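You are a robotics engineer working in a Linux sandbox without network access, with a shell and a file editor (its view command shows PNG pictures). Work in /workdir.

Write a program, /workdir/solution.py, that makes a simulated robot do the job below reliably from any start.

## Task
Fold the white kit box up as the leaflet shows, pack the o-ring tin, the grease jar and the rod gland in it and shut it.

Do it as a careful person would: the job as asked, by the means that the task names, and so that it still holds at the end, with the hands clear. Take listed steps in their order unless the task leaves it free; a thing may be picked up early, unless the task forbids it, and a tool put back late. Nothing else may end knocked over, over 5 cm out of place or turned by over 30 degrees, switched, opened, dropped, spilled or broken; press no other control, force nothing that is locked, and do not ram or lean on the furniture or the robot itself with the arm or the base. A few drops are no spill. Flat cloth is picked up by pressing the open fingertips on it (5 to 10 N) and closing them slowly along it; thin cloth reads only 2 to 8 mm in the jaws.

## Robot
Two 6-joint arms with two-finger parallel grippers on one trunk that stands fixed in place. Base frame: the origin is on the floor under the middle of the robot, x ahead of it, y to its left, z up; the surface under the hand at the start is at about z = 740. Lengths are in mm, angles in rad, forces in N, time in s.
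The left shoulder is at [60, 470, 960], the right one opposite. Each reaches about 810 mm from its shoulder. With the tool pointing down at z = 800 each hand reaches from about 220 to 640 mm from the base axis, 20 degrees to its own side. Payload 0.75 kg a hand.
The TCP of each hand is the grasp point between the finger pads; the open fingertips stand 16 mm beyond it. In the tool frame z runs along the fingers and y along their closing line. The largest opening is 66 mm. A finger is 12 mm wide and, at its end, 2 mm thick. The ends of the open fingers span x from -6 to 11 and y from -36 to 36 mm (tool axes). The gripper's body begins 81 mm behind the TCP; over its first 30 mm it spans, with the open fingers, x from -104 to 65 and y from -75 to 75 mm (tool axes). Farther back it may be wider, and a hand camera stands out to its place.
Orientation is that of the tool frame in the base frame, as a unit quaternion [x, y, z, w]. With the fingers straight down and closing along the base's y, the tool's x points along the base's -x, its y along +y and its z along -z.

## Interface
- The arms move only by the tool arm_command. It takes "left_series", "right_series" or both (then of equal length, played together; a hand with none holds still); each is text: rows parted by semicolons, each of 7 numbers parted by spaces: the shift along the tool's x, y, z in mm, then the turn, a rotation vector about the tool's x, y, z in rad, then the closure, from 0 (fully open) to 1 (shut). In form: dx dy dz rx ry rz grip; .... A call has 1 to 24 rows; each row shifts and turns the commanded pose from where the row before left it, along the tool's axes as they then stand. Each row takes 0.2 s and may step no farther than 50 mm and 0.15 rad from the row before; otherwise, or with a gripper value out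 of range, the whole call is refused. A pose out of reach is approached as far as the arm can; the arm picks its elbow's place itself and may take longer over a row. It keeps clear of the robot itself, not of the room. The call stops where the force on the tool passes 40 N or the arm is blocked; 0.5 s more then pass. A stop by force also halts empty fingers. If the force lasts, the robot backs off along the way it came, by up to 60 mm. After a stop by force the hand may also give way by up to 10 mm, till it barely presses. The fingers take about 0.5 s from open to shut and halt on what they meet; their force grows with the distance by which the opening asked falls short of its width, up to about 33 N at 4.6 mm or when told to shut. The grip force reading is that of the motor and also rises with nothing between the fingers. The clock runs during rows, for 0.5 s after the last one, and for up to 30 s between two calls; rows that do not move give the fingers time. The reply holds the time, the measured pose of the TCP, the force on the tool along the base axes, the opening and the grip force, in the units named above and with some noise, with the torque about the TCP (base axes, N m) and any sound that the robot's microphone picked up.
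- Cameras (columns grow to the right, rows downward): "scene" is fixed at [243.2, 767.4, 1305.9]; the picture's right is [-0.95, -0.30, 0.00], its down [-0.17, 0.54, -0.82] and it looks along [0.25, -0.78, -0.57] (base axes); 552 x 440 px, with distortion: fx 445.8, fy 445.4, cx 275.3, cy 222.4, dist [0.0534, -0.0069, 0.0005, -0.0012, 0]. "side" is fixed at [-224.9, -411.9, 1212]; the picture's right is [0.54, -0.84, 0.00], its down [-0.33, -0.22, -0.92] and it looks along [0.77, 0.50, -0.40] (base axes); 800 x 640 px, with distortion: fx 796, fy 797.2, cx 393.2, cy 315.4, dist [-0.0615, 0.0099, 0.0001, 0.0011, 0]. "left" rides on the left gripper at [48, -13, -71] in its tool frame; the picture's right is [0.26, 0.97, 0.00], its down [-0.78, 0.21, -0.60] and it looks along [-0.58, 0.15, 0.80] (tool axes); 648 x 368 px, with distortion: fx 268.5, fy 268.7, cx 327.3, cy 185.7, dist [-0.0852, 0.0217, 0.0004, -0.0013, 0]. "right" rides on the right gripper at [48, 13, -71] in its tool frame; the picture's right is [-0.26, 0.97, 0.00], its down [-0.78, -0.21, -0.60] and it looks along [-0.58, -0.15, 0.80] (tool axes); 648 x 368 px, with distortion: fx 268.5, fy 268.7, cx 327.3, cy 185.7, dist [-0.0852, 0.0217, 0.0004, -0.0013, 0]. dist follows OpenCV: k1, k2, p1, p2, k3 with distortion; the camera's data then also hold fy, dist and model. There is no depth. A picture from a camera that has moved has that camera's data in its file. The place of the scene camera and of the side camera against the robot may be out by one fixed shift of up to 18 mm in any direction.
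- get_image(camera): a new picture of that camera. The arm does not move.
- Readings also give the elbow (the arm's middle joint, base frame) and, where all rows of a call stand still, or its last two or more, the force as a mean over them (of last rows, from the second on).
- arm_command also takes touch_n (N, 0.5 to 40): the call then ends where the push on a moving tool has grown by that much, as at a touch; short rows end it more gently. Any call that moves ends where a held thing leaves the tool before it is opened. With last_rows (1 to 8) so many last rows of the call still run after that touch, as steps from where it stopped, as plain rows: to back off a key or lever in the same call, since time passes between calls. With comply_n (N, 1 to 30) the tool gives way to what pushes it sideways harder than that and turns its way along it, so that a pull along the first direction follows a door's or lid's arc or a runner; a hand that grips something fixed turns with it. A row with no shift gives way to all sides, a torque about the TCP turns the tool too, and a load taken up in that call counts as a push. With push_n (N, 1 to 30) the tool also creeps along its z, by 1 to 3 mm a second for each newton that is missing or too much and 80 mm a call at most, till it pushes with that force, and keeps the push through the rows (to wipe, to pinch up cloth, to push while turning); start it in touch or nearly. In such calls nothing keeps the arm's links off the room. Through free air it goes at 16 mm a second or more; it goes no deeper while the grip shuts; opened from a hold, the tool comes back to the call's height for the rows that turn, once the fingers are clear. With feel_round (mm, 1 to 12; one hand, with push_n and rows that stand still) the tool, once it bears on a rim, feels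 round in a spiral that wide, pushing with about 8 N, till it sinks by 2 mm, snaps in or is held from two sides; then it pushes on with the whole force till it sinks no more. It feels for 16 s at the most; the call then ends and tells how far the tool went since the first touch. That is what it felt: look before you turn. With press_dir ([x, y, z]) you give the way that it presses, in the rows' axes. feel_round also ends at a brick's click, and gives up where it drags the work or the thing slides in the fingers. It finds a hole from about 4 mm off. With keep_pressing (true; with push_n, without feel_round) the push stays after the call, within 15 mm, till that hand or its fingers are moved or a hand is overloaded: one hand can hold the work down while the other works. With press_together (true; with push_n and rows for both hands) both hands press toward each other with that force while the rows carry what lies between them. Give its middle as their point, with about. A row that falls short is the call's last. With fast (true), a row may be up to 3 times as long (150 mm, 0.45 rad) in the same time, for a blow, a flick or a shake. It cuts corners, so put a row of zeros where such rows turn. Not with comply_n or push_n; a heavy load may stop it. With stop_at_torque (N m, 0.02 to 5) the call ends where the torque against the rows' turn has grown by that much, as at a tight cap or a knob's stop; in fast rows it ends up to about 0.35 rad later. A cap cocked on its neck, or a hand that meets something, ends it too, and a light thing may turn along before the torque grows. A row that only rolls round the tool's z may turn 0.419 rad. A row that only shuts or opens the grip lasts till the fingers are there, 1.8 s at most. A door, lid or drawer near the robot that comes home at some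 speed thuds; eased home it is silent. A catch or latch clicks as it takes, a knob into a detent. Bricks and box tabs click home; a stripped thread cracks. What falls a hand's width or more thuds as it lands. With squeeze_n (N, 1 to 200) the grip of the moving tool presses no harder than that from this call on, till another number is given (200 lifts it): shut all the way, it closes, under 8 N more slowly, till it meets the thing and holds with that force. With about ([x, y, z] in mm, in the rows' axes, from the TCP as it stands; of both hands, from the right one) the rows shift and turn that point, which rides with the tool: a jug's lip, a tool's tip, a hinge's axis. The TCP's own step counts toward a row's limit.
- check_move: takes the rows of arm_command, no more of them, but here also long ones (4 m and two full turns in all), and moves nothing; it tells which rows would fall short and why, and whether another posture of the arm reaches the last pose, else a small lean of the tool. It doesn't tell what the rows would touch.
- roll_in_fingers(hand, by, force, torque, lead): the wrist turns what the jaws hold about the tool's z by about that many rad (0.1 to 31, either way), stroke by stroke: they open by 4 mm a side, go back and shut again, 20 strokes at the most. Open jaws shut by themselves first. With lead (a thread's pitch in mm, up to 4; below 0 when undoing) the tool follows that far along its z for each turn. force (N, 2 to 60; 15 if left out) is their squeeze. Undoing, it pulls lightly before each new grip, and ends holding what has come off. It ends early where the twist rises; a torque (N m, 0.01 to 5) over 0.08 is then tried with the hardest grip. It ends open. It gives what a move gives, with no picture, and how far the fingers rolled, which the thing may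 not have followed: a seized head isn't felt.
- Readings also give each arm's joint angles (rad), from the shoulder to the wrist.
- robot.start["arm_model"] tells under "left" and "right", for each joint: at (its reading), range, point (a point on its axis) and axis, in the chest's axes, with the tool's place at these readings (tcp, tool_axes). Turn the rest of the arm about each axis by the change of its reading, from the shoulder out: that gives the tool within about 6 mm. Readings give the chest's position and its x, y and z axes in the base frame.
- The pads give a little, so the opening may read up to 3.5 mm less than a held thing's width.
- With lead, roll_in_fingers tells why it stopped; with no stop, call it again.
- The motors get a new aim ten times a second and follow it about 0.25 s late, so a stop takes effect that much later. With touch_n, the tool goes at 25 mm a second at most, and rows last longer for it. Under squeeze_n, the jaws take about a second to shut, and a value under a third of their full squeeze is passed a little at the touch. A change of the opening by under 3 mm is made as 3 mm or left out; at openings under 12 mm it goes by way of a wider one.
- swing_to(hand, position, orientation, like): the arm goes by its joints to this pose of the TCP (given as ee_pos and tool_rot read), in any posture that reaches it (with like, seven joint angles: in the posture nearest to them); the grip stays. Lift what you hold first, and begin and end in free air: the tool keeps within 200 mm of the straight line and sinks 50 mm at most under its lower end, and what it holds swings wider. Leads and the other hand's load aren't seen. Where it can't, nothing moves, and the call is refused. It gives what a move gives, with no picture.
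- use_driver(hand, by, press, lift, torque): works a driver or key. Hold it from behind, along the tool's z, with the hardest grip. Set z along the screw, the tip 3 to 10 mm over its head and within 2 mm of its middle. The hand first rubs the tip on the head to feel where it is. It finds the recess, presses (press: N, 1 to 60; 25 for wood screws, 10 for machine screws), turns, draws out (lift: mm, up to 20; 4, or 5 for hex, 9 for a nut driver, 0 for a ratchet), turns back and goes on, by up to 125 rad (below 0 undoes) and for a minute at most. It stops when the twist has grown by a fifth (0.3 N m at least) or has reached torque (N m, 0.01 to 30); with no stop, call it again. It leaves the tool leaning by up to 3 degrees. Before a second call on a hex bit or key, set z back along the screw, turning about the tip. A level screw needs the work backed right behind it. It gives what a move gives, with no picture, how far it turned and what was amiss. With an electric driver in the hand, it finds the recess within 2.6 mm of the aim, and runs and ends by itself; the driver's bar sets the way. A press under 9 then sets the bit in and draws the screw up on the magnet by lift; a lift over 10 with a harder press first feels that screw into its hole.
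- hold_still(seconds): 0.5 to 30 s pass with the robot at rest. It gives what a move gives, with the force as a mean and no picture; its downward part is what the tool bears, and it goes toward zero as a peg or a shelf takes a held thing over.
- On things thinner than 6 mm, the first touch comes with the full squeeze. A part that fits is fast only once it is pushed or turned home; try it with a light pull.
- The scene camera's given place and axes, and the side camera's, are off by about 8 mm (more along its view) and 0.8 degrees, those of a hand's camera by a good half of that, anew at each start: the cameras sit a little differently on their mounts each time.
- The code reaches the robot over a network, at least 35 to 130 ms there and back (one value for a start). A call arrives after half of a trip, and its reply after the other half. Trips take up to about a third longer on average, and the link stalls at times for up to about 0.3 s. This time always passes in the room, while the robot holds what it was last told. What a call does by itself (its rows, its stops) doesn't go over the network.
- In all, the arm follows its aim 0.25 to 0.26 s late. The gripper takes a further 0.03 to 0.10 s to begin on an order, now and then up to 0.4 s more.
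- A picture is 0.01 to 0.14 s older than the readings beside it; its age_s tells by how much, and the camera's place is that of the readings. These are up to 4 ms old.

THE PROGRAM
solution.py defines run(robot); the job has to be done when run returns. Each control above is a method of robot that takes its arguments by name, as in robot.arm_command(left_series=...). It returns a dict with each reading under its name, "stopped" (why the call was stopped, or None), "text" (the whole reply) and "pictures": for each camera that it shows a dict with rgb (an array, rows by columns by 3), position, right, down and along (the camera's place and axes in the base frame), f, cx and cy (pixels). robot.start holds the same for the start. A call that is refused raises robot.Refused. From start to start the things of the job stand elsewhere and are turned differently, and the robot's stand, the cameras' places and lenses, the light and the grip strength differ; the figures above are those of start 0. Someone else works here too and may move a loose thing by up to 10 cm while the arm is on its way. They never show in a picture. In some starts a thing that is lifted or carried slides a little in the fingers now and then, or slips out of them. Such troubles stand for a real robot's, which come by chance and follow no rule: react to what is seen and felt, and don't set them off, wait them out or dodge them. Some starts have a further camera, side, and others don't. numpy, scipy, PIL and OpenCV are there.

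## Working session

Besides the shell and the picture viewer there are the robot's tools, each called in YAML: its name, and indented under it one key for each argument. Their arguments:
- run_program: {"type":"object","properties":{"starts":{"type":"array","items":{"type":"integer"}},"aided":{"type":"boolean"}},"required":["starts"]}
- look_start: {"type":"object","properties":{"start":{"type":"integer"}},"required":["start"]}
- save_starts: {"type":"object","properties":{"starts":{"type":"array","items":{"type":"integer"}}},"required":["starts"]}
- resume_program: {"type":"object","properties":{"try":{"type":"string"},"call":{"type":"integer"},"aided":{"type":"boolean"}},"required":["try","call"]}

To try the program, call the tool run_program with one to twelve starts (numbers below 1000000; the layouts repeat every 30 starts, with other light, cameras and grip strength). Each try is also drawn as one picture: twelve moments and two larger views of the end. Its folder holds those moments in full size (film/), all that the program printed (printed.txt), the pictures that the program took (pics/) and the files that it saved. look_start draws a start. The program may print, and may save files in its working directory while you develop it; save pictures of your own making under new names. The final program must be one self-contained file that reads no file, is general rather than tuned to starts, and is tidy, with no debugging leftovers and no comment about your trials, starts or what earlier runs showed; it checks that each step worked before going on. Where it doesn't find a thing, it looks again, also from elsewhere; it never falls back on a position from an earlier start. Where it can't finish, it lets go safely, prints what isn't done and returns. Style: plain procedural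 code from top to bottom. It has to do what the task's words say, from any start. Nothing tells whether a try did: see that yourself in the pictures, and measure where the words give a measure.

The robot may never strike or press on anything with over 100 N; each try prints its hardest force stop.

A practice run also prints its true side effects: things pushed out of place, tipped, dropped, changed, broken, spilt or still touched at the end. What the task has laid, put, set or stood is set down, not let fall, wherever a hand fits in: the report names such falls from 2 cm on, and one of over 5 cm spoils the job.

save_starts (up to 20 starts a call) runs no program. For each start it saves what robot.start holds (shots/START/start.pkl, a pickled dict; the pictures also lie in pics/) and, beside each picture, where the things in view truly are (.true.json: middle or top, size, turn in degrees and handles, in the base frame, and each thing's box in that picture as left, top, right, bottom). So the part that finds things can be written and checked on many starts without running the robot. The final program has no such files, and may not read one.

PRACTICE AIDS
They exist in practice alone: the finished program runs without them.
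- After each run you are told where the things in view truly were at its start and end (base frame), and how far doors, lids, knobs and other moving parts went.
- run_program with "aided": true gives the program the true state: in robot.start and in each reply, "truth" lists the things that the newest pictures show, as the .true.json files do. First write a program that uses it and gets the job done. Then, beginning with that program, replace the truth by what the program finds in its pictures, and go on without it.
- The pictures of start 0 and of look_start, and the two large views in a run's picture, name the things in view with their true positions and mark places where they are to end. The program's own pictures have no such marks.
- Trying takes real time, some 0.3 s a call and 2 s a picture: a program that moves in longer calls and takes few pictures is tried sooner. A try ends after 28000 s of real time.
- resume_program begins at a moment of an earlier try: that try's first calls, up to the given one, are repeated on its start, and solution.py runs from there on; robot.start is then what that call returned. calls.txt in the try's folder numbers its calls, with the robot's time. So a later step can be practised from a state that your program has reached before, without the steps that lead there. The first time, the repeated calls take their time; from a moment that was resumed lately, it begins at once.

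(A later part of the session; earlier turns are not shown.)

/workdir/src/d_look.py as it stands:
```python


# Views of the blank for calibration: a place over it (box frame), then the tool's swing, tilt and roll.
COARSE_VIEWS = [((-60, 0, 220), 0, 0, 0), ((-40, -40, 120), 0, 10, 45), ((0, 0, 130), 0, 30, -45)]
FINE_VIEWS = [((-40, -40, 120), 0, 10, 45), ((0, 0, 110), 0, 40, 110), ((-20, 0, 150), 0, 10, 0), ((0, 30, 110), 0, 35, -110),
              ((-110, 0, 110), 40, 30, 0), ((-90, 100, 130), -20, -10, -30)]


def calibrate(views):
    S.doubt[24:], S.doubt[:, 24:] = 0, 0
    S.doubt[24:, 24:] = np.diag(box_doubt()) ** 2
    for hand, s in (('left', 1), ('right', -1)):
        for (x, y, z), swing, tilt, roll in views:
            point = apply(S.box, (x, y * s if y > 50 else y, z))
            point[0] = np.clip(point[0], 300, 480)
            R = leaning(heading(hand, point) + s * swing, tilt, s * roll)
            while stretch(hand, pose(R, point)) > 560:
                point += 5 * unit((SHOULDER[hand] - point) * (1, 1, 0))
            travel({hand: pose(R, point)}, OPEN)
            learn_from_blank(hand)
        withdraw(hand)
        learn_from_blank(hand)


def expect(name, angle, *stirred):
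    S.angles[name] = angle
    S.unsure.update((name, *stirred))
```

```bash
cd /workdir; cat > l.sh <<'E'
#!/bin/bash
# l.sh run-glob [grep] [width]
for d in $(ls -d /workdir/runs/$1*); do echo "== $d"; grep -E "${2:-\* |>>}" $d/log.txt | sed 's/  */ /g; s/\.0\([],]\)/\1/g; s/\[ /[/g' | cut -c1-${3:-170}; done
E
chmod +x l.sh; ./l.sh 049 '\* (truth|end|crash)|>>|calib|mount' | grep -v 'truth items\|truth below' | cut -c1-150
```

```text
== /workdir/runs/049_start0
#0 mount left 1.0
#0 mount right 0.9666666666666667
#5 * truth start [455, 49, 741] 8.0 0 o(486,-245,751|0) g(586,-260,752|0) r(350,-176,751|0)
#6 survey/calibrate/travel l t=8 at [-72.1 23.2 218.1] err [0.4 1.5 -1.9] F [-14.7, 20.7, -7] op 65.9 d 557
#7 calib left 270 [-1.2 -2.4 1.6 2.8 -2.6 -0.3] chi 2.5
#8 survey/calibrate/travel l t=11 at [-41.1 -35.3 118.6] err [1.3 0.4 -1.4] F [-11.3, 15.5, 1.3] op 65.9 d 558
#9 calib left 165 [-0.1 -0.1 0.1 0. -0.5 -0.7] chi 0.6
#10 survey/calibrate/travel l t=14 at [0.1 -1. 128.5] err [0.1 -1. -1.5] F [13.7, -16.5, -4.2] op 65.9 d 484
#11 calib left 124 [0.3 -0.1 0.1 -0. 0.3 0.6] chi 2.2
#12 calibrate/withdraw/move l t=15 at [1. -0.3 143.5] err [1.2 -0.2 -1.1] F [-1.6, 1, -7.9] op 65.9 d 487
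#13 calibrate/withdraw/travel l t=18 at [-86.5 285.9 309.6] err [-0.3 0.2 -0.4] F [11.3, -8.3, 3.9] op 65.9 d 418
#14 calib left 413 [0.1 -0.2 0. 0.7 0.9 3.2] chi 8.3
#15 survey/calibrate/travel r t=21 at [-118.8 -68.6 217.5] err [0.6 -1. -2.5] F [-11.7, -20.1, -5.8] op 65.9 d 558
#16 calib right 346 [-3. -0.9 -0.9 12.2 1.8 1.2] chi 2.6
#17 survey/calibrate/travel r t=24 at [-46.1 -45.3 121. ] err [1. 1.7 1. ] F [0.7, 1.1, 4] op 65.9 d 559
#18 calib right 154 [-0.4 0.1 -0.3 -1.3 -2.8 -0.2] chi 3.0
#19 survey/calibrate/travel r t=27 at [1. 1.5 128.4] err [1. 1.5 -1.6] F [-1.1, -1.1, 2.9] op 65.9 d 558
#20 calib right 248 [-0. 0.1 -0.4 0.1 -1.4 -0.2] chi 4.3
#21 calibrate/withdraw/move r t=28 at [-0.4 -0.3 143.7] err [-0.1 0.3 -0.7] F [-2.3, -1.7, -7.6] op 65.9 d 560
#22 calibrate/withdraw/travel r t=32 at [-209.6 -231.6 266.6] err [-1.5 0.2 1.6] F [8.3, 9.5, 1.2] op 65.9 d 394
#23 calib right 370 [0.1 -0.1 0.2 -0.1 1.1 -1.3] chi 1.8
#26 * truth look [455, 49, 741] 8.0 0 o(486,-245,751|0) g(586,-260,752|0) r(350,-176,751|0)
#49 * truth look [455, 49, 741] 8.0 0 o(486,-245,751|0) g(586,-260,752|0) r(350,-260,751|0)
#64 * truth look [445, 41, 742] 3.0 0 o(486,-245,751|0) g(586,-260,752|0) r(350,-260,751|0)
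#65 fold_tray/calibrate/travel l t=85 at [-36.9 -39.6 117.2] err [3.1 0.4 -2.8] F [-14.9, 20.8, 1.1] op 65.5 d 558
#66 calib left 167 [-0. -0.1 0.1 0.6 -0.2 -0.5] chi 0.4
#67 fold_tray/calibrate/travel l t=88 at [0.3 0.4 108.5] err [0.3 0.4 -1.5] F [13.3, -14.6, -5.5] op 65.5 d 450
#68 calib left 159 [-0.4 -0.4 0.1 0.9 -2.6 0.1] chi 4.0
#69 fold_tray/calibrate/travel l t=92 at [-20.4 -0. 150.8] err [-0.4 -0. 0.8] F [-15.6, 18.8, -2.7] op 65.5 d 544
#70 calib left 201 [-0.1 -0. -0.1 0.5 -0.6 -0.3] chi 0.9
#71 fold_tray/calibrate/travel l t=96 at [0.2 30.1 110.5] err [0.2 0.1 0.5] F [13, -13.1, -5.8] op 65.5 d 442
#72 calib left 161 [0.2 -0.2 -0.1 1. 0.5 0.5] chi 2.0
#74 fold_tray/calibrate/travel l t=103 at [-108.9 -2.5 112.8] err [1.1 -2.5 2.8] F [-0.1, 2.3, -7.2] op 65.5 d 447
#75 calib left 260 [-0.3 -0.1 0.1 -1.2 0.3 -0.3] chi 6.0
#76 fold_tray/calibrate/travel l t=108 at [-90.7 98.9 130.3] err [-0.7 -1.1 0.3] F [-12.4, 14.7, -0.1] op 65.5 d 486
#77 calib left 294 [0.1 -0. -0. 0.6 0.6 -0.1] chi 1.0
#78 calibrate/withdraw/move l t=109 at [-90.7 100.7 142.3] err [-0.9 0.8 -2.7] F [-2.6, 0.8, -7.4] op 65.5 d 490
#79 calibrate/withdraw/travel l t=111 at [-100.7 285.4 309.2] err [-0.7 0.7 -0.8] F [12.8, -6.5, 4.5] op 65.5 d 418
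#80 calib left 418 [0.1 -0.1 -0. 2.1 0.9 1.5] chi 6.8
#81 fold_tray/calibrate/travel r t=115 at [-40.2 -40.5 119.2] err [-0.2 -0.5 -0.8] F [-12.3, -17.3, 0.9] op 65.9 d 557
#82 calib right 143 [-0. -0.2 0.1 1.1 0.4 0.4] chi 1.0
#83 fold_tray/calibrate/travel r t=118 at [-0. 0.6 109.7] err [-0. 0.6 -0.3] F [13.2, 17.3, -4.7] op 65.9 d 513
#84 calib right 148 [0.2 0.2 0. -0.5 0. -0. ] chi 0.9
#85 fold_tray/calibrate/travel r t=122 at [-51.1 -39.8 147.1] err [0.1 -0.7 -2.9] F [-13.7, -18.4, -3] op 65.9 d 557
#86 calib right 283 [0. -0.1 -0.1 0.6 -0.4 -0. ] chi 0.6
#87 fold_tray/calibrate/travel r t=126 at [-1.1 29.8 107.2] err [-1.1 -0.2 -2.8] F [3.8, 5.1, 3.9] op 65.9 d 551
#88 calib right 271 [0. 0.3 0. -0.3 0.1 0.7] chi 4.8
#90 fold_tray/calibrate/travel r t=133 at [-109.8 -0.1 110.7] err [0.2 -0.1 0.7] F [9.5, 18.1, -5.6] op 65.9 d 506
#91 calib right 246 [0. -0. 0.2 0.7 -0.3 -0.3] chi 3.2
#92 fold_tray/calibrate/travel r t=137 at [-89.9 -98.9 130.1] err [0.1 1.1 0.1] F [-12.9, -16.2, -1.8] op 65.9 d 548
#93 calib right 283 [0.1 0.1 0.1 -0.8 -0.1 -0.1] chi 1.9
#94 calibrate/withdraw/move r t=138 at [-90.2 -99.3 144.9] err [-0.3 0.8 -0.1] F [-2.4, -1.6, -7.9] op 65.9 d 551
#95 calibrate/withdraw/travel r t=142 at [-178. -242.8 265.1] err [-1.9 -0.8 0.1] F [10.1, 9.7, 4] op 65.9 d 394
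#96 calib right 451 [0. 0.1 0.1 -0.3 0.3 -0.8] chi 1.0
#119 * truth look [442, 44, 741] 3.0 0 o(486,-245,751|0) g(586,-260,752|0) r(350,-260,751|0)
#142 * truth look [441, 49, 741] 3.0 0 ls=87 lbe=-21 lfe=-21 o(486,-245,751|0) g(586,-260,752|0) r(350,-260,751|0)
#157 * truth look [364, 32, 742] 1.0 0 ls=86 lbe=-21 lfe=-21 o(486,-245,751|0) g(586,-260,752|0) r(350,-260,751|0)
#172 * truth look [347, 30, 742] 0.0 0 ls=86 lbe=-21 lfe=-21 o(486,-245,751|0) g(586,-260,752|0) r(350,-260,751|0)
#193 * truth look [342, 27, 742] 2.0 0 rfe=-35 ls=86 lbe=-21 lfe=-21 o(486,-245,751|0) g(586,-260,752|0) r(350,-260,751|0)
#214 * truth look [340, 23, 742] 2.0 0 rs=90 rbe=-35 rfe=-40 ls=86 lbe=-21 lfe=-21 o(486,-245,751|0) g(586,-260,752|0) r(350,-260,751|0)
#219 >> ['stopped in row 1 (right hand): the force on the tool passed its limit at 40 N (the readings are from after the stop); the commanded pose is 
#225 * truth look [340, 23, 742] 2.0 0 rs=94 rbe=-35 rfe=-40 ls=86 lbe=-21 lfe=-21 o(486,-245,751|0) g(586,-260,752|0) r(350,-260,751|0)
#236 * truth look [340, 23, 742] 2.0 0 rs=94 rbe=-35 rfe=-40 ls=86 lbe=-21 lfe=-21 o(486,-245,751|0) g(586,-260,752|0) r(350,-260,751|0)
#247 * truth look [340, 23, 742] 2.0 0 rs=94 rbe=-35 rfe=-40 ls=86 lbe=-21 lfe=-21 o(486,-245,751|0) g(586,-260,752|0) r(350,-260,751|0)
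#258 * truth look [340, 23, 742] 2.0 0 rs=94 rbe=-35 rfe=-40 ls=86 lbe=-21 lfe=-21 o(486,-245,751|0) g(586,-260,752|0) r(350,-260,751|0)
#258 * end sim 420 real 274 Sun Dec 27 08:28:45 2026
== /workdir/runs/049_start3
#0 mount left 0.9666666666666667
#0 mount right 1.0
#5 * truth start [405, 93, 741] 8.0 0 o(538,-180,751|0) g(359,-160,752|0) r(637,-136,751|0)
#6 survey/calibrate/travel l t=8 at [-61.7 -1. 217. ] err [-1.7 -1. -3. ] F [-12.2, 15.9, -3.4] op 65.9 d 519
#7 calib left 241 [-2.5 -1.4 2.5 -2.3 -3.7 -0.8] chi 3.0
#8 survey/calibrate/travel l t=11 at [-41.7 -39.4 116.9] err [-1.7 0.6 -3.1] F [-2.1, 3.1, 2.2] op 65.9 d 499
#9 calib left 170 [-0. -0.2 0.1 -0.4 -1.9 -0.8] chi 1.3
#10 survey/calibrate/travel l t=14 at [1.8 -0.5 131. ] err [1.8 -0.5 1. ] F [11.8, -12.9, -3.7] op 65.9 d 419
#11 calib left 131 [0.2 0.1 0.2 -1.1 0.4 0.1] chi 0.8
#12 calibrate/withdraw/move l t=15 at [0.2 1. 145.3] err [0.6 0.9 0.4] F [-2.7, 2.4, -8.4] op 65.9 d 422
#13 calibrate/withdraw/travel l t=18 at [-43.4 238.5 310.4] err [-0.7 3.2 0.4] F [9.3, -5.2, 2.7] op 65.9 d 418
#14 calib left 389 [0.3 0.1 -0.1 1.1 0.9 1.4] chi 2.8
#15 survey/calibrate/travel r t=21 at [-119.9 -87.4 216.7] err [0.7 -1.7 -3.3] F [-6.6, -14.6, -2.9] op 65.9 d 555
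#16 calib right 395 [0.6 2.5 2.4 -0.2 3.6 -5.1] chi 1.5
#17 survey/calibrate/travel r t=24 at [-50.5 -57.2 119.1] err [2.1 -1.6 -0.9] F [-11.8, -18.8, 1] op 65.9 d 557
#18 calib right 157 [-0.1 -0. -0.2 -0.9 -1.6 -0.1] chi 1.4
#19 survey/calibrate/travel r t=28 at [-5.3 -7.3 130. ] err [1. 0.4 0. ] F [-9.1, -15, 2.2] op 65.9 d 556
#20 calib right 239 [-0. 0.1 -0.3 -1.1 -1.3 -0. ] chi 4.0
#21 calibrate/withdraw/move r t=29 at [-4.9 -8. 140.8] err [1. 0.2 -3.9] F [0, -0.3, -8] op 65.9 d 558
#22 calibrate/withdraw/travel r t=32 at [-164.4 -283.2 263.4] err [0.3 -0.6 -1.6] F [8.7, 11.2, 0.9] op 65.9 d 394
#23 calib right 478 [-0.1 0.1 0.1 0.3 -1.8 -0.8] chi 2.7
#26 * truth look [405, 93, 741] 8.0 0 o(538,-180,751|0) g(359,-160,752|0) r(637,-136,751|0)
#49 * truth look [405, 93, 741] 8.0 0 o(548,-263,751|0) g(359,-160,752|0) r(637,-136,751|0)
#68 * truth look [405, 93, 741] 8.0 0 o(548,-263,751|0) g(370,-264,752|0) r(637,-136,751|0)
#87 * truth look [405, 93, 741] 8.0 0 o(548,-263,751|0) g(370,-264,752|0) r(458,-281,751|0)
#102 * truth look [438, 46, 742] 2.0 0 o(548,-263,751|0) g(370,-264,752|0) r(458,-281,751|0)
#103 fold_tray/calibrate/travel l t=149 at [-39.5 -38.2 116.2] err [0.5 1.8 -3.8] F [-14.6, 20.4, 0] op 65.9 d 549
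#104 calib left 171 [0. 0. -0.3 0.2 -0.3 0.5] chi 2.3
#105 fold_tray/calibrate/travel l t=152 at [1.2 -0.5 110.3] err [1.2 -0.5 0.3] F [12.4, -12.7, -5.8] op 65.9 d 441
#106 calib left 165 [-0.1 -0.3 -0.1 0.7 -1.5 0.1] chi 2.3
#107 fold_tray/calibrate/travel l t=156 at [-19.5 -0.9 147.9] err [0.5 -0.9 -2.1] F [-14.5, 17.4, -2.7] op 65.9 d 535
#108 calib left 199 [0. 0.1 -0. 0.6 -0.9 0.1] chi 2.2
#109 fold_tray/calibrate/travel l t=160 at [0.9 30.1 111.1] err [0.9 0.1 1.1] F [11.7, -12.9, -4.8] op 65.9 d 434
#110 calib left 161 [0.2 -0.2 -0.1 0.9 0. -0. ] chi 1.6
#112 fold_tray/calibrate/travel l t=167 at [-109.1 -0.8 112.5] err [0.9 -0.8 2.5] F [1.4, -1.1, -7.9] op 65.9 d 437
#113 calib left 261 [-0. -0.3 0.1 0.1 -0.1 0.2] chi 3.7
#114 fold_tray/calibrate/travel l t=172 at [-90.4 99.8 127.4] err [-0.4 -0.2 -2.6] F [-11.6, 13.4, -1.3] op 65.9 d 478
#115 calib left 292 [0.3 0.1 -0.1 0.1 1.1 0.5] chi 5.1
#116 calibrate/withdraw/move l t=173 at [-90.5 100.4 145.2] err [-0.6 0.6 0.2] F [-2.8, 2.8, -7.4] op 65.9 d 482
#117 calibrate/withdraw/travel l t=176 at [-102.2 276.5 310.6] err [-3.2 -0.7 0.6] F [12.2, -7.8, 4.4] op 65.9 d 418
#118 calib left 418 [-0. -0.1 -0.1 1.6 0.6 2.4] chi 10.9
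#119 fold_tray/calibrate/travel r t=180 at [-41.5 -40.8 120.8] err [-1.5 -0.8 0.8] F [-12.2, -18.5, 1.4] op 65.9 d 557
#120 calib right 150 [0.1 -0. -0.1 0.4 0.4 0. ] chi 0.5
#121 fold_tray/calibrate/travel r t=183 at [1.1 0.8 108.4] err [1.1 0.8 -1.6] F [12.6, 19.3, -6.2] op 65.9 d 513
#122 calib right 138 [0. 0.4 -0. -0.4 0.6 1.2] chi 2.9
#123 fold_tray/calibrate/travel r t=187 at [-48.9 -38.5 151.1] err [0.9 1.7 1.1] F [-13.3, -20.3, -2] op 65.9 d 557
#124 calib right 277 [0. -0.2 -0.2 1. -0.5 0.3] chi 2.4
#125 fold_tray/calibrate/travel r t=191 at [-0.9 29.6 107.1] err [-0.9 -0.4 -2.9] F [-1.7, -2.7, 5.2] op 65.9 d 551
#126 calib right 273 [-0. 0.1 -0.1 -0.2 -0.5 0.5] chi 2.3
#128 fold_tray/calibrate/travel r t=198 at [-110. -0.1 109.4] err [0. -0.1 -0.6] F [7.7, 20.5, -6.3] op 65.9 d 509
#129 calib right 228 [0.2 -0. 0.1 -0.3 -0.4 0. ] chi 3.0
#130 fold_tray/calibrate/travel r t=202 at [-90.5 -99.1 130.2] err [-0.5 0.9 0.2] F [-12.5, -18.7, -1.7] op 65.9 d 548
#131 calib right 267 [0. 0.1 0. -0.7 -0.7 -0.4] chi 2.2
#132 calibrate/withdraw/move r t=204 at [-91.2 -100.9 143.1] err [-1.3 -0.7 -1.9] F [-0.3, -1, -7.5] op 65.9 d 551
#133 calibrate/withdraw/travel r t=207 at [-164. -253.3 265.8] err [-0.2 -2.2 0.8] F [7.8, 11, 4] op 65.9 d 394
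#134 calib right 483 [-0. 0. 0. -0.4 0.3 -1.2] chi 2.3
#157 * truth look [436, 51, 741] 2.0 0 o(548,-263,751|0) g(370,-264,752|0) r(458,-281,751|0)
#180 * truth look [433, 54, 741] 2.0 0 o(548,-263,751|0) g(370,-264,752|0) r(458,-281,751|0)
#203 * truth look [430, 58, 741] 2.0 0 o(548,-263,751|0) g(370,-264,752|0) r(458,-281,751|0)
#226 * truth look [431, 60, 741] 2.0 0 ls=2 o(548,-263,751|0) g(370,-264,752|0) r(458,-281,751|0)
#249 * truth look [430, 62, 741] 2.0 0 ls=85 lbe=-11 lfe=-11 o(548,-263,751|0) g(370,-264,752|0) r(458,-281,751|0)
#264 * truth look [360, 33, 742] 1.0 0 ls=84 lbe=-11 lfe=-11 o(548,-263,751|0) g(370,-264,752|0) r(458,-281,751|0)
#279 * truth look [347, 30, 741] 0.0 0 ls=84 lbe=-11 lfe=-11 o(548,-263,751|0) g(370,-264,752|0) r(458,-281,751|0)
#300 * truth look [342, 25, 741] 2.0 0 rfe=-23 ls=84 lbe=-11 lfe=-11 o(548,-263,751|0) g(370,-264,752|0) r(458,-281,751|0)
#321 * truth look [340, 20, 741] 2.0 0 rs=87 rbe=-23 rfe=-39 ls=84 lbe=-11 lfe=-11 o(548,-263,751|0) g(370,-264,752|0) r(458,-281,751|0)
#339 * truth look [340, 19, 742] 2.0 0 rs=94 rbe=-36 rfe=-39 ls=84 lbe=-11 lfe=-11 o(548,-263,751|0) g(370,-264,752|0) r(458,-281,751|0)
#357 * truth look [340, 19, 742] 2.0 0 rs=94 rbe=-36 rfe=-39 ls=84 lbe=-11 lfe=-11 o(548,-263,751|0) g(370,-264,752|0) r(458,-281,751|0)
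#375 * truth look [339, 18, 742] 2.0 0 rs=94 rbe=-36 rfe=-39 ls=84 lbe=-11 lfe=-11 o(548,-263,751|0) g(370,-264,752|0) r(458,-281,751|0)
#393 * truth look [339, 17, 742] 2.0 0 rs=94 rbe=-36 rfe=-39 ls=84 lbe=-11 lfe=-11 o(548,-263,751|0) g(370,-264,752|0) r(458,-281,751|0)
#393 * end sim 726 real 418 Sun Dec 27 08:28:40 2026
== /workdir/runs/049_start6
#0 mount left 1.0
#0 mount right 1.0
#5 * truth start [455, 185, 741] 11.0 0 o(289,-164,751|0) g(384,-243,752|0) r(501,-144,751|0)
#6 survey/calibrate/travel l t=8 at [-60.4 0.6 217.6] err [-0.4 0.6 -2.4] F [-11.4, 11.7, -2.1] op 66.1 d 490
#7 calib left 271 [-1.2 0.4 -1.4 -1. -3.3 0.1] chi 1.4
#8 survey/calibrate/travel l t=10 at [-39.5 -39.3 118.1] err [0.5 0.7 -1.9] F [3.6, -1.9, 5] op 66.1 d 467
#9 calib left 145 [-0.1 0.2 0.1 -1.2 -0.8 -0.6] chi 0.9
#10 survey/calibrate/travel l t=14 at [-1. -1.2 130.6] err [-1. -1.2 0.6] F [13.4, -10.5, -3.1] op 66.1 d 396
#11 calib left 121 [0.1 0.1 0.1 -0.3 -0.2 0.5] chi 0.8
#12 calibrate/withdraw/move l t=15 at [-0.2 -1.1 144.7] err [-0.3 -0.9 0.1] F [-2, -0.5, -8.4] op 66.1 d 399
#13 calibrate/withdraw/travel l t=18 at [-96.3 157.1 310.4] err [0.9 0.8 0.4] F [-0.7, -1.7, -8.9] op 66.1 d 418
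#14 calib left 333 [0.2 0.1 -0. 0.1 1.4 1. ] chi 1.5
#15 survey/calibrate/travel r t=21 at [-187.1 -161.7 217.9] err [0.5 -1.3 -2.1] F [-10.2, -21.4, -5.5] op 66.1 d 558
#16 calib right 378 [0.6 0. 1.3 -0.9 1.4 -1.9] chi 0.3
#17 survey/calibrate/travel r t=23 at [-124.4 -134.1 118. ] err [-1. -0.9 -2. ] F [0.4, 2.1, 5.3] op 66.1 d 557
#18 calib right 209 [-0.1 0.2 0. -0.4 -1.1 0.5] chi 0.5
#19 survey/calibrate/travel r t=27 at [-77.6 -87.3 126. ] err [-0.6 -1.9 -4. ] F [-4.9, -5.3, 3.8] op 66.1 d 556
#20 calib right 354 [0. 0.1 0. -0.2 -1. 1. ] chi 3.4
#21 calibrate/withdraw/move r t=28 at [-74.6 -85.7 144.1] err [2.2 -0.4 -0.3] F [-1.6, -1.2, -7.8] op 66.1 d 558
#22 calibrate/withdraw/travel r t=32 at [-245.5 -354.2 264.8] err [-0.7 0.8 -0.2] F [8.1, 11.3, 1.3] op 66.1 d 394
#23 calib right 473 [-0. 0. 0.1 -0.6 -0.5 -1.2] chi 1.5
#26 * truth look [455, 185, 741] 11.0 0 o(289,-164,751|0) g(384,-243,752|0) r(501,-144,751|0)
#49 * truth look [455, 185, 741] 11.0 0 o(485,-262,751|0) g(384,-243,752|0) r(501,-144,751|0)
#68 * truth look [455, 185, 741] 11.0 0 o(485,-262,751|0) g(384,-243,752|0) r(560,-278,751|0)
#83 * truth look [442, 53, 742] 1.0 0 o(485,-262,751|0) g(384,-243,752|0) r(560,-278,751|0)
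#98 * truth look [438, 44, 741] 0.0 0 o(485,-262,751|0) g(384,-243,752|0) r(560,-278,751|0)
#99 fold_tray/calibrate/travel l t=143 at [-38.5 -40.7 118.8] err [1.5 -0.7 -1.2] F [-5.3, 7.7, 1.9] op 66.1 d 549
#100 calib left 138 [0. 0.1 0.1 0.7 -1.2 0.1] chi 1.7
#101 fold_tray/calibrate/travel l t=146 at [-0.9 -0.7 110.2] err [-0.9 -0.7 0.2] F [11.8, -13.2, -4.9] op 66.1 d 443
#102 calib left 154 [-0.1 -0.2 0.1 0.8 -1.5 0.1] chi 2.0
#103 fold_tray/calibrate/travel l t=150 at [-19.5 0.5 148.6] err [0.5 0.5 -1.4] F [-10.8, 12.7, -1.6] op 66.1 d 536
#104 calib left 185 [-0.1 -0. -0. 0.5 -0.8 0.4] chi 1.8
#105 fold_tray/calibrate/travel l t=154 at [-0.4 29.2 110.3] err [-0.4 -0.8 0.3] F [11.3, -13, -4.7] op 66.1 d 436
#106 calib left 156 [0.1 -0.1 -0. 0.3 0.2 0.6] chi 1.0
#108 fold_tray/calibrate/travel l t=161 at [-110.4 3. 108.2] err [-0.4 3. -1.8] F [3.1, -5, -7.2] op 66.1 d 436
#109 calib left 227 [-0.2 -0.2 0.1 -0.1 -0.1 0.2] chi 2.9
#110 fold_tray/calibrate/travel l t=165 at [-90.4 99.2 129.4] err [-0.4 -0.8 -0.6] F [-11.3, 11.7, -0.8] op 66.1 d 479
#111 calib left 275 [0.1 -0.1 -0.1 0.6 0.6 0.7] chi 3.3
#112 calibrate/withdraw/move l t=166 at [-89.3 99.3 145.8] err [0.7 -0.5 0.8] F [-1.5, 2, -7.1] op 66.1 d 483
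#113 calibrate/withdraw/travel l t=169 at [-108.7 277.3 309.9] err [-1.1 1.2 -0.1] F [11.3, -7.1, 3.8] op 66.1 d 418
#114 calib left 439 [-0.1 -0. 0. 1. -0.2 3.2] chi 16.7
#115 fold_tray/calibrate/travel r t=173 at [-38.8 -38. 119.6] err [1.2 2. -0.4] F [-11.9, -18.1, 0.3] op 66.1 d 556
#116 calib right 152 [0.1 -0.1 -0.1 1.6 -0.1 -0.1] chi 2.6
#117 fold_tray/calibrate/travel r t=176 at [0.5 -0.8 109. ] err [0.5 -0.8 -1. ] F [13.2, 18.1, -5.2] op 66.1 d 511
#118 calib right 143 [0.1 0.2 -0. -0.4 0.2 0.4] chi 0.7
#119 fold_tray/calibrate/travel r t=180 at [-48.6 -39.9 149.5] err [0.1 1.1 -0.5] F [-10.1, -15.9, -1.5] op 66.1 d 556
#120 calib right 288 [0.1 -0.1 -0.1 1.2 0.1 0.7] chi 2.6
#121 fold_tray/calibrate/travel r t=184 at [-0.2 29.6 107.7] err [-0.2 -0.4 -2.3] F [1.8, 3.2, 4.9] op 66.1 d 550
#122 calib right 273 [0.2 0.2 -0. -0.4 0.2 0.4] chi 3.1
#124 fold_tray/calibrate/travel r t=191 at [-110.3 -0.9 109.8] err [-0.3 -0.9 -0.2] F [8.2, 19, -5.4] op 66.1 d 510
#125 calib right 261 [0.1 0.1 -0.1 -0.1 -1.2 0.2] chi 4.3
#126 fold_tray/calibrate/travel r t=195 at [-90.1 -98.9 131. ] err [-0.1 1.1 1. ] F [-11.2, -16.6, -0.8] op 66.1 d 547
#127 calib right 267 [0.3 0. -0. -0.9 0. -0.4] chi 4.0
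#128 calibrate/withdraw/move r t=196 at [-89.5 -100. 144.9] err [0.3 0.2 -0.1] F [-1.4, -1.1, -7.5] op 66.1 d 550
#129 calibrate/withdraw/travel r t=199 at [-155.9 -254.1 265.4] err [0.4 -0.4 0.4] F [8.6, 10.8, 3.7] op 66.1 d 394
#130 calib right 484 [0. 0.2 0.1 -0.8 1.5 -1.7] chi 3.3
#153 * truth look [435, 48, 741] 0.0 0 ls=86 lbe=-16 lfe=-16 o(485,-262,751|0) g(384,-243,752|0) r(560,-278,751|0)
#168 * truth look [358, 31, 742] 0.0 0 ls=85 lbe=-16 lfe=-16 o(485,-262,751|0) g(384,-243,752|0) r(560,-278,751|0)
#183 * truth look [346, 29, 742] -1.0 0 ls=85 lbe=-16 lfe=-16 o(485,-262,751|0) g(384,-243,752|0) r(560,-278,751|0)
#204 * truth look [340, 27, 742] 2.0 0 rfe=-35 ls=85 lbe=-16 lfe=-16 o(485,-262,751|0) g(384,-243,752|0) r(560,-278,751|0)
#225 * truth look [338, 22, 742] 2.0 0 rs=90 rbe=-35 rfe=-40 ls=85 lbe=-16 lfe=-16 o(485,-262,751|0) g(384,-243,752|0) r(560,-278,751|0)
#236 * truth look [337, 22, 741] 2.0 0 rs=94 rbe=-35 rfe=-40 ls=85 lbe=-16 lfe=-16 o(485,-262,751|0) g(384,-243,752|0) r(560,-278,751|0)
#247 * truth look [336, 22, 742] 2.0 0 rs=94 rbe=-35 rfe=-40 ls=85 lbe=-16 lfe=-16 o(485,-262,751|0) g(384,-243,752|0) r(560,-278,751|0)
#258 * truth look [336, 21, 742] 1.0 0 rs=94 rbe=-35 rfe=-40 ls=85 lbe=-16 lfe=-16 o(485,-262,751|0) g(384,-243,752|0) r(560,-278,751|0)
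#269 * truth look [335, 19, 742] 1.0 0 rs=94 rbe=-35 rfe=-40 ls=85 lbe=-16 lfe=-16 o(485,-262,751|0) g(384,-243,752|0) r(560,-278,751|0)
#269 * end sim 429 real 278 Sun Dec 27 08:28:44 2026
```

```bash
cd /workdir; for s in 3 0 6; do ./l.sh 049_start$s 'lift_edge r|fold_over r' 140 | sed 's/raise_side\///; s/ t=[0-9]*//; s/ op.*//' | awk '{print}' | head -$([ $s = 3 ] && echo 32 || ([ $s = 0 ] && echo 14 || echo 7)); done; sed -n '/^#7 /,/^#12 /p' /dev/null; grep -A3 "edge r\|edge l" runs/032_start26/log.txt | cut -c1-150 | head -12; grep "^#21[5-9]\|^#22[0-2]" runs/049_start0/log.txt | cut -c1-220
```

```text
== /workdir/runs/049_start3
#143 lift_edge r at [-119.1 -16. 22.8] err [0.4 0.2 0.6] F [-15.7, -12.8, 9.7]
#144 lift_edge r at [-88.3 -24.4 58.1] err [13.5 -8.2 -4.1] F [-1.5, -1.4, -9.2]
#146 lift_edge r at [-129.5 -18.3 36.8] err [1.4 -2. 0.6] F [2.5, 3.1, 5.1]
#147 fold_over r at [-56. -22.7 49.7] err [5.8 -5. -4.8] F [2.3, 3.3, 5.7]
#148 fold_over r at [-62.4 -27.7 25. ] err [-8.3 -10. -19.8] F [-7.1, -8.6, 19]
#150 fold_over r at [-94.5 -15.7 97.7] err [1.8 1.3 0.3] F [-1.3, -1.1, -9.3]
#166 lift_edge r at [-119.6 -15.7 22.9] err [-0.1 0.4 0.8] F [-13.7, -8.9, 10.2]
#167 lift_edge r at [-89.3 -22.5 59.5] err [12.9 -6.3 -3.3] F [-2.3, -2.4, -7.7]
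#169 lift_edge r at [-133.6 -16.9 36.8] err [-2.2 -0.6 0.6] F [2, 3.2, 5.1]
#170 fold_over r at [-57.5 -23.2 49.8] err [4.3 -5.5 -4.7] F [3.4, 2.9, 5]
#171 fold_over r at [-65.3 -27. 24.8] err [-11.2 -9.3 -20. ] F [-12.4, -17.5, 18.8]
#173 fold_over r at [-96.4 -16. 96.3] err [-0.1 1. -1.1] F [-0.8, -0.3, -8.6]
#189 lift_edge r at [-120.7 -15.6 23. ] err [-1.2 0.6 0.8] F [-17.8, -17.3, 12.3]
#190 lift_edge r at [-90.3 -23.7 61.5] err [12.6 -7.5 -2.1] F [-1.7, -3.5, -8.3]
#192 lift_edge r at [-133.9 -14.8 37.3] err [-1.4 1.5 1.1] F [2.6, 3.6, 5.2]
#193 fold_over r at [-57.2 -23.1 50.2] err [4.6 -5.4 -4.3] F [2.1, 1.7, 5.6]
#194 fold_over r at [-66.2 -26.4 24.9] err [-12.1 -8.7 -19.9] F [-10, -14, 21]
#196 fold_over r at [-95.8 -16.1 97.1] err [0.5 0.9 -0.3] F [-1.5, -0.5, -8.4]
#212 lift_edge r at [-118.5 -14.8 22.8] err [1. 1.4 0.6] F [-13.6, -12.9, 12.1]
#213 lift_edge r at [-86.8 -23.7 57. ] err [14.6 -7.6 -4.8] F [-2.8, -1.4, -7.8]
#215 lift_edge r at [-128.5 -16.8 34.9] err [1.8 -0.6 -1.3] F [2, 3.3, 5.7]
#216 fold_over r at [-57. -23.2 49. ] err [4.8 -5.5 -5.5] F [3.5, 4.3, 4.1]
#217 fold_over r at [-63.6 -26.6 25.1] err [-9.5 -8.8 -19.7] F [-11.9, -19, 20]
#219 fold_over r at [-95.4 -14.1 98.1] err [0.9 2.9 0.6] F [-1.3, -0.7, -9]
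#235 lift_edge r at [-119. -15.5 23.1] err [0.5 0.7 0.9] F [-17, -18.6, 9.2]
#236 lift_edge r at [-104.5 -14.6 58.1] err [-2.8 1.5 -4.3] F [-12.6, -1.7, -6.8]
#238 lift_edge r at [-129.3 -16.3 36.8] err [1.4 0. 0.6] F [2.3, 4, 5.4]
#239 fold_over r at [-65. -17.7 53.3] err [-3.2 0. -1.1] F [-0.8, 5.9, 6.2]
#240 fold_over r at [-63.3 -16.5 42.8] err [-9.2 1.2 -2. ] F [-8.9, -9.4, 25]
#242 fold_over r at [-95.1 -15.9 99.2] err [1.1 1.1 1.8] F [-1.1, -1.4, -7.4]
#287 lift_edge r at [-34.6 1.5 19.4] err [0.4 -0.2 -0. ] F [2.9, 8.5, 11.8]
== /workdir/runs/049_start0
#105 lift_edge r at [-120. -14.6 23.1] err [-0.5 1.6 0.9] F [-21.4, -18.9, 10.7]
#106 lift_edge r at [-90.3 -22.7 59.5] err [12.1 -6.6 -3.5] F [-2, -1.2, -8]
#108 lift_edge r at [-131.6 -16.6 35.6] err [0.1 -0.3 -0.6] F [3.7, 2.8, 4.6]
#109 fold_over r at [-57.5 -23.2 49.1] err [4.3 -5.5 -5.4] F [3.3, 2.7, 4.9]
#110 fold_over r at [-65.1 -25.9 25.1] err [-10.9 -8.2 -19.7] F [-15.1, -19, 19.5]
#112 fold_over r at [-95.4 -15.6 98. ] err [0.9 1.4 0.6] F [-1.4, -1.5, -7.6]
#128 lift_edge r at [-119.4 -15.3 23.1] err [0.1 0.8 0.9] F [-19.5, -16, 9.2]
#129 lift_edge r at [-105.7 -14.4 58.8] err [-3.8 1.8 -3.7] F [-12.7, -2.8, -5.4]
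#131 lift_edge r at [-129.9 -17.6 34.5] err [1.2 -1.3 -1.7] F [2.4, 3.4, 5.5]
#132 fold_over r at [-61.5 -16.8 54.2] err [0.3 0.9 -0.3] F [-0.1, 5, 7.4]
#133 fold_over r at [-60.9 -17.4 43.2] err [-6.8 0.3 -1.6] F [-13.7, -15.7, 26.9]
#135 fold_over r at [-96.6 -16.6 98.3] err [-0.4 0.4 0.9] F [-1.4, -0.9, -6.7]
#180 lift_edge r at [-35.2 -0.1 19.6] err [-0.2 -1.8 0.2] F [-0.7, 6.1, 12.4]
== /workdir/runs/049_start6
#139 lift_edge r at [-119.8 -16.3 22.2] err [-0.3 -0.1 0.1] F [-14.8, -10.8, 10]
#140 lift_edge r at [-107.3 -16.1 56.7] err [-5. 0.1 -5.6] F [-11.8, -1.1, -5.7]
#142 lift_edge r at [-132.2 -17.1 37. ] err [-0.6 -0.9 0.8] F [2.5, 3.5, 5.2]
#143 fold_over r at [-63.1 -18.3 54.2] err [-1.2 -0.6 -0.3] F [-2.8, 1.1, 7.8]
#144 fold_over r at [-62.8 -18.6 42.3] err [-8.7 -0.8 -2.5] F [-13.6, -16.8, 25.8]
#146 fold_over r at [-96.1 -16.9 97.5] err [0.2 0.1 0.1] F [-1.2, 0.3, -8.8]
#56 edge r t=119.7 box [-118.9  -17.    22.2] err [ 0.6 -0.9  0.1] F [-13.3, -6.5, 11.3] op 66.0 d 485
#56 edge l t=119.7 box [31.6 22.2 17. ] err [-0.3  0.7  0. ] F [6.6, -5.1, 14.1] op 0.0 d 472
#57 lift r t=123.2 box [-107.1  -17.2   55.1] err [-5.5 -1.1 -6.3] F [-13.0, -2.4, -5.9] op 66.0 d 494
#57 lift l t=123.2 box [31.9 22.8 17.1] err [0.  1.3 0.1] F [9.1, -7.6, 14.4] op 0.0 d 472
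   [lifted] #59 [431.0, 44.0, 741.0] -1.0 0 ls=42.7
--
#90 edge l t=198.8 box [118.5  44.2  23.2] err [-0.5  2.5  1.4] F [21.7, -6.4, -2.0] op 66.0 d 505
#90 edge r t=198.8 box [-36.5  -0.1  19. ] err [-1.5 -1.8 -0.4] F [5.7, 10.3, 9.6] op 0.0 d 453
#91 lift l t=202.3 box [102.3  49.   57.7] err [ 1.   7.3 -5. ] F [24.8, -6.2, -4.2] op 66.0 d 489
#91 lift r t=202.3 box [-39.3   0.2  18.8] err [-4.3 -1.5 -0.6] F [1.3, 6.4, 12.9] op 0.0 d 453
   [lifted] #93 [351.0, 29.0, 741.0] 1.0 0 rs=41.4 ls=86.4 lfe=-18 lbe=-18
#215     hold_down/come_down/travel r t=374 at [   1.4 -170.1  120. ] err [ 1.4 -0.1 -0. ] F [-8.8, -9.1, 1.7] op 0.0 d 408
#217     hold_down/come_down/move r t=376 at [   0.7 -172.2   29.5] err [ 0.7 -2.2 -0.3] F [2.7, 2.7, 4.9] op 0.0 d 396
#218     turn_ear/hold_down r t=378 at [  -0.1 -173.2   20.3] err [-0.1 -3.2  0.4] F [2.3, 1.8, 21.7] op 0.0 d 396
#218     take_from_above/come_down/travel l t=378 at [ -2.1 297.3 308.2] err [-2.5  0.1 -1.8] F [7.9, -5.2, 2.5] op 65.5 d 418
#218 * print turning in the left back ear: a pose is out of reach; trying again
#219 >> ['stopped in row 1 (right hand): the force on the tool passed its limit at 40 N (the readings are from after the stop); the commanded pose is now the measured one']
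#220     let_go/move r t=380 at [   1.6 -171.    95.8] err [ 8.2  6.  21.8] F [9.9, 9.5, -6.0] op 14.1 d 390
#221     let_go/withdraw/move r t=381 at [   0.3 -171.9  142.8] err [ 6.9  5.1 22.8] F [-0.4, -1.9, -7.9] op 14.1 d 399
#222     let_go/withdraw/travel r t=384 at [ -65.2 -233.3  283. ] err [ 0.9 -2.5 18. ] F [6.5, 8.0, 0.9] op 65.9 d 394
```

```bash
cd /workdir; ls; wc -l src/*; cat b.sh; cat l.sh; cat src/a_geom.py
```

```text
__pycache__
b.sh
dev
geo.py
l.sh
l2.sh
l3.sh
lg.sh
lib0.py
pics
rect.py
runs
shots
solution.py
src
start0
tab.py
v
  170 src/a_geom.py
  199 src/b_arm.py
  200 src/c_see.py
   27 src/d_look.py
  720 src/e_steps.py
   25 src/y_truth.py
   58 src/z_dev.py
 1399 total
#!/bin/bash
cd /workdir; cat src/a_geom.py src/b_arm.py src/c_see.py src/d_look.py src/e_steps.py src/z_dev.py "$@" > solution.py; echo "run = wrap(run)" >> solution.py; python3 -m py_compile solution.py
#!/bin/bash
# l.sh run-glob [grep] [width]
for d in $(ls -d /workdir/runs/$1*); do echo "== $d"; grep -E "${2:-\* |>>}" $d/log.txt | sed 's/  */ /g; s/\.0\([],]\)/\1/g; s/\[ /[/g' | cut -c1-${3:-170}; done
"""Fold the white kit box, pack the o-ring tin, the grease jar and the rod gland in it, and shut it.

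Lengths are in mm, angles in degrees (joints in rad), forces in N; a pose is a 4x4 matrix.
The box frame lies on the table under the middle of the box's floor, with y toward the lid.
"""
from types import SimpleNamespace

import cv2
import numpy as np
from scipy.ndimage import map_coordinates
from scipy.spatial.transform import Rotation

S = SimpleNamespace()       # what is known of the robot and the things; filled by begin()


class Failed(Exception):
    """A move was cut short or a step did not work; the step can be tried again."""


class GiveUp(Exception):
    """A step cannot be finished."""


# ---------------------------------------------------------------- geometry

TABLE = 740.0
UP = np.array([0.0, 0.0, 1.0])
DOWN = np.diag([-1.0, 1.0, -1.0])       # the tool pointing down, closing along y


def turn(axis, angle):
    return Rotation.from_rotvec(np.asarray(axis, float) * np.radians(angle)).as_matrix()


def rx(angle):
    return turn((1, 0, 0), angle)


def ry(angle):
    return turn((0, 1, 0), angle)


def rz(angle):
    return turn((0, 0, 1), angle)


def unit(v):
    return np.asarray(v, float) / np.linalg.norm(v)


def polar(angle):
    return np.array([np.cos(np.radians(angle)), np.sin(np.radians(angle))])


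def pose(R, p):
    T = np.eye(4)
    T[:3, :3], T[:3, 3] = R, p
    return T


def shift(x=0.0, y=0.0, z=0.0):
    return pose(np.eye(3), (x, y, z))


def about(point, R):
    return pose(R, np.asarray(point, float) - R @ point)


def inverse(T):
    return pose(T[:3, :3].T, -T[:3, :3].T @ T[:3, 3])


def apply(T, points):
    return np.asarray(points, float) @ T[:3, :3].T + T[:3, 3]


def nudge(x):
    """The small pose change given by a rotation vector (rad) and a shift."""
    return pose(Rotation.from_rotvec(x[:3]).as_matrix(), x[3:6])


def between(A, B):
    """The nudge that takes pose A to pose B."""
    D = inverse(A) @ B
    return np.r_[Rotation.from_matrix(D[:3, :3]).as_rotvec(), D[:3, 3]]


def on_table(x, y, yaw):
    return pose(rz(yaw), (x, y, TABLE))


def pointing(z, y):
    """Tool axes with the fingers along z, closing along y as nearly as can be."""
    z = unit(z)
    y = unit(y - z * np.dot(y, z))
    return np.column_stack([np.cross(y, z), y, z])


def leaning(heading, tilt=0.0, roll=0.0):
    """Tool axes with the fingers tilted from straight down toward a heading."""
    return rz(heading) @ ry(-tilt) @ rz(roll) @ DOWN


def line(A, B, step, turn_step=0.11):
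    """Poses from A (left out) to B, at most a step apart."""
    spin, way = between(A, B)[:3], B[:3, 3] - A[:3, 3]
    n = int(max(1, np.ceil(np.linalg.norm(way) / step), np.ceil(np.linalg.norm(spin) / turn_step)))
    return [pose(A[:3, :3] @ Rotation.from_rotvec(spin * u).as_matrix(), A[:3, 3] + way * u)
            for u in np.arange(1, n + 1) / n]


# ---------------------------------------------------------------- the box and what goes in it

CARD = 2.7                  # thickness
WALL = 53.0                 # height of the walls
SIDE_X, END_Y = 96.5, 86.6  # the floor's creases
WALL_Y = -83.2              # middle of the rolled front wall

# name: diameter, height, place in the box
ITEMS = {'o-ring tin': (53, 23, (-50, -8)), 'grease jar': (41, 24, (3, 14)), 'rod gland': (45, 22, (52, -8))}


def side(s):
    return 'right side' if s > 0 else 'left side'


def ear(s, e):
    return ('right' if s > 0 else 'left') + (' back ear' if e > 0 else ' front ear')


def wing(s):
    return 'right lid wing' if s > 0 else 'left lid wing'


def make_panels():
    """name: parent panel, a point on its crease, the way outward from it, its outline; all as laid flat."""
    def both(half):
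        return np.r_[half, np.array(half)[::-1] * (-1, 1)]

    panels = {
        'floor': (None, (0, 0), (1, 0), both([(SIDE_X, -END_Y), (SIDE_X, END_Y)])),
        'front wall': ('floor', (0, -END_Y), (0, -1), both([(97.8, -139.5), (97.8, -END_Y)])),
        'wall top': ('front wall', (0, -139.5), (0, -1), both([(94.1, -146.4), (94.1, -139.5)])),
        'inner wall': ('wall top', (0, -146.4), (0, -1), both(
            [(35, -198.4), (38, -201.4), (68, -201.4), (71, -198.4), (91.4, -198.4), (94.1, -146.4)])),
        'back wall': ('floor', (0, END_Y), (0, 1), both([(SIDE_X, END_Y), (SIDE_X, 139.4)])),
        'lid': ('back wall', (0, 139.4), (0, 1), both([(91.5, 139.4), (91.5, 301)])),
        'lid flap': ('lid', (0, 301), (0, 1), both([(85.6, 301), (74.7, 344.8)]))}
    for s in (1, -1):
        outline = np.array([(SIDE_X, -83.3), (149.5, -83.3), (149.5, 83.3), (SIDE_X, 83.3)])
        panels[side(s)] = ('floor', (SIDE_X * s, 0), (s, 0), outline * (s, 1))
        outline = np.array([(99.3, 83.3), (147.5, 83.3), (147.5, 123), (138, 143), (99.3, 143)])
        for e in (1, -1):
            panels[ear(s, e)] = (side(s), (123 * s, 83.3 * e), (0, e), outline * (s, e))
        outline = np.array([(91.5, 143), (104.7, 150.2), (115.6, 159.9), (123.6, 171), (130.9, 184.5),
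                            (136, 195.7), (135.3, 276.7), (91.5, 293.9)])
        panels[wing(s)] = ('lid', (91.5 * s, 220), (s, 0), outline * (s, 1))
    return panels


PANELS = make_panels()


def panel_pose(name, angles):
    """What takes a panel from where it lies flat to where the creases' angles put it, in the box frame."""
    parent, point, outward, _ = PANELS[name]
    if parent is None:
        return np.eye(4)
    R = turn((outward[1], -outward[0], 0), angles.get(name, 0.0))
    return panel_pose(parent, angles) @ about((*point, CARD / 2), R)
```

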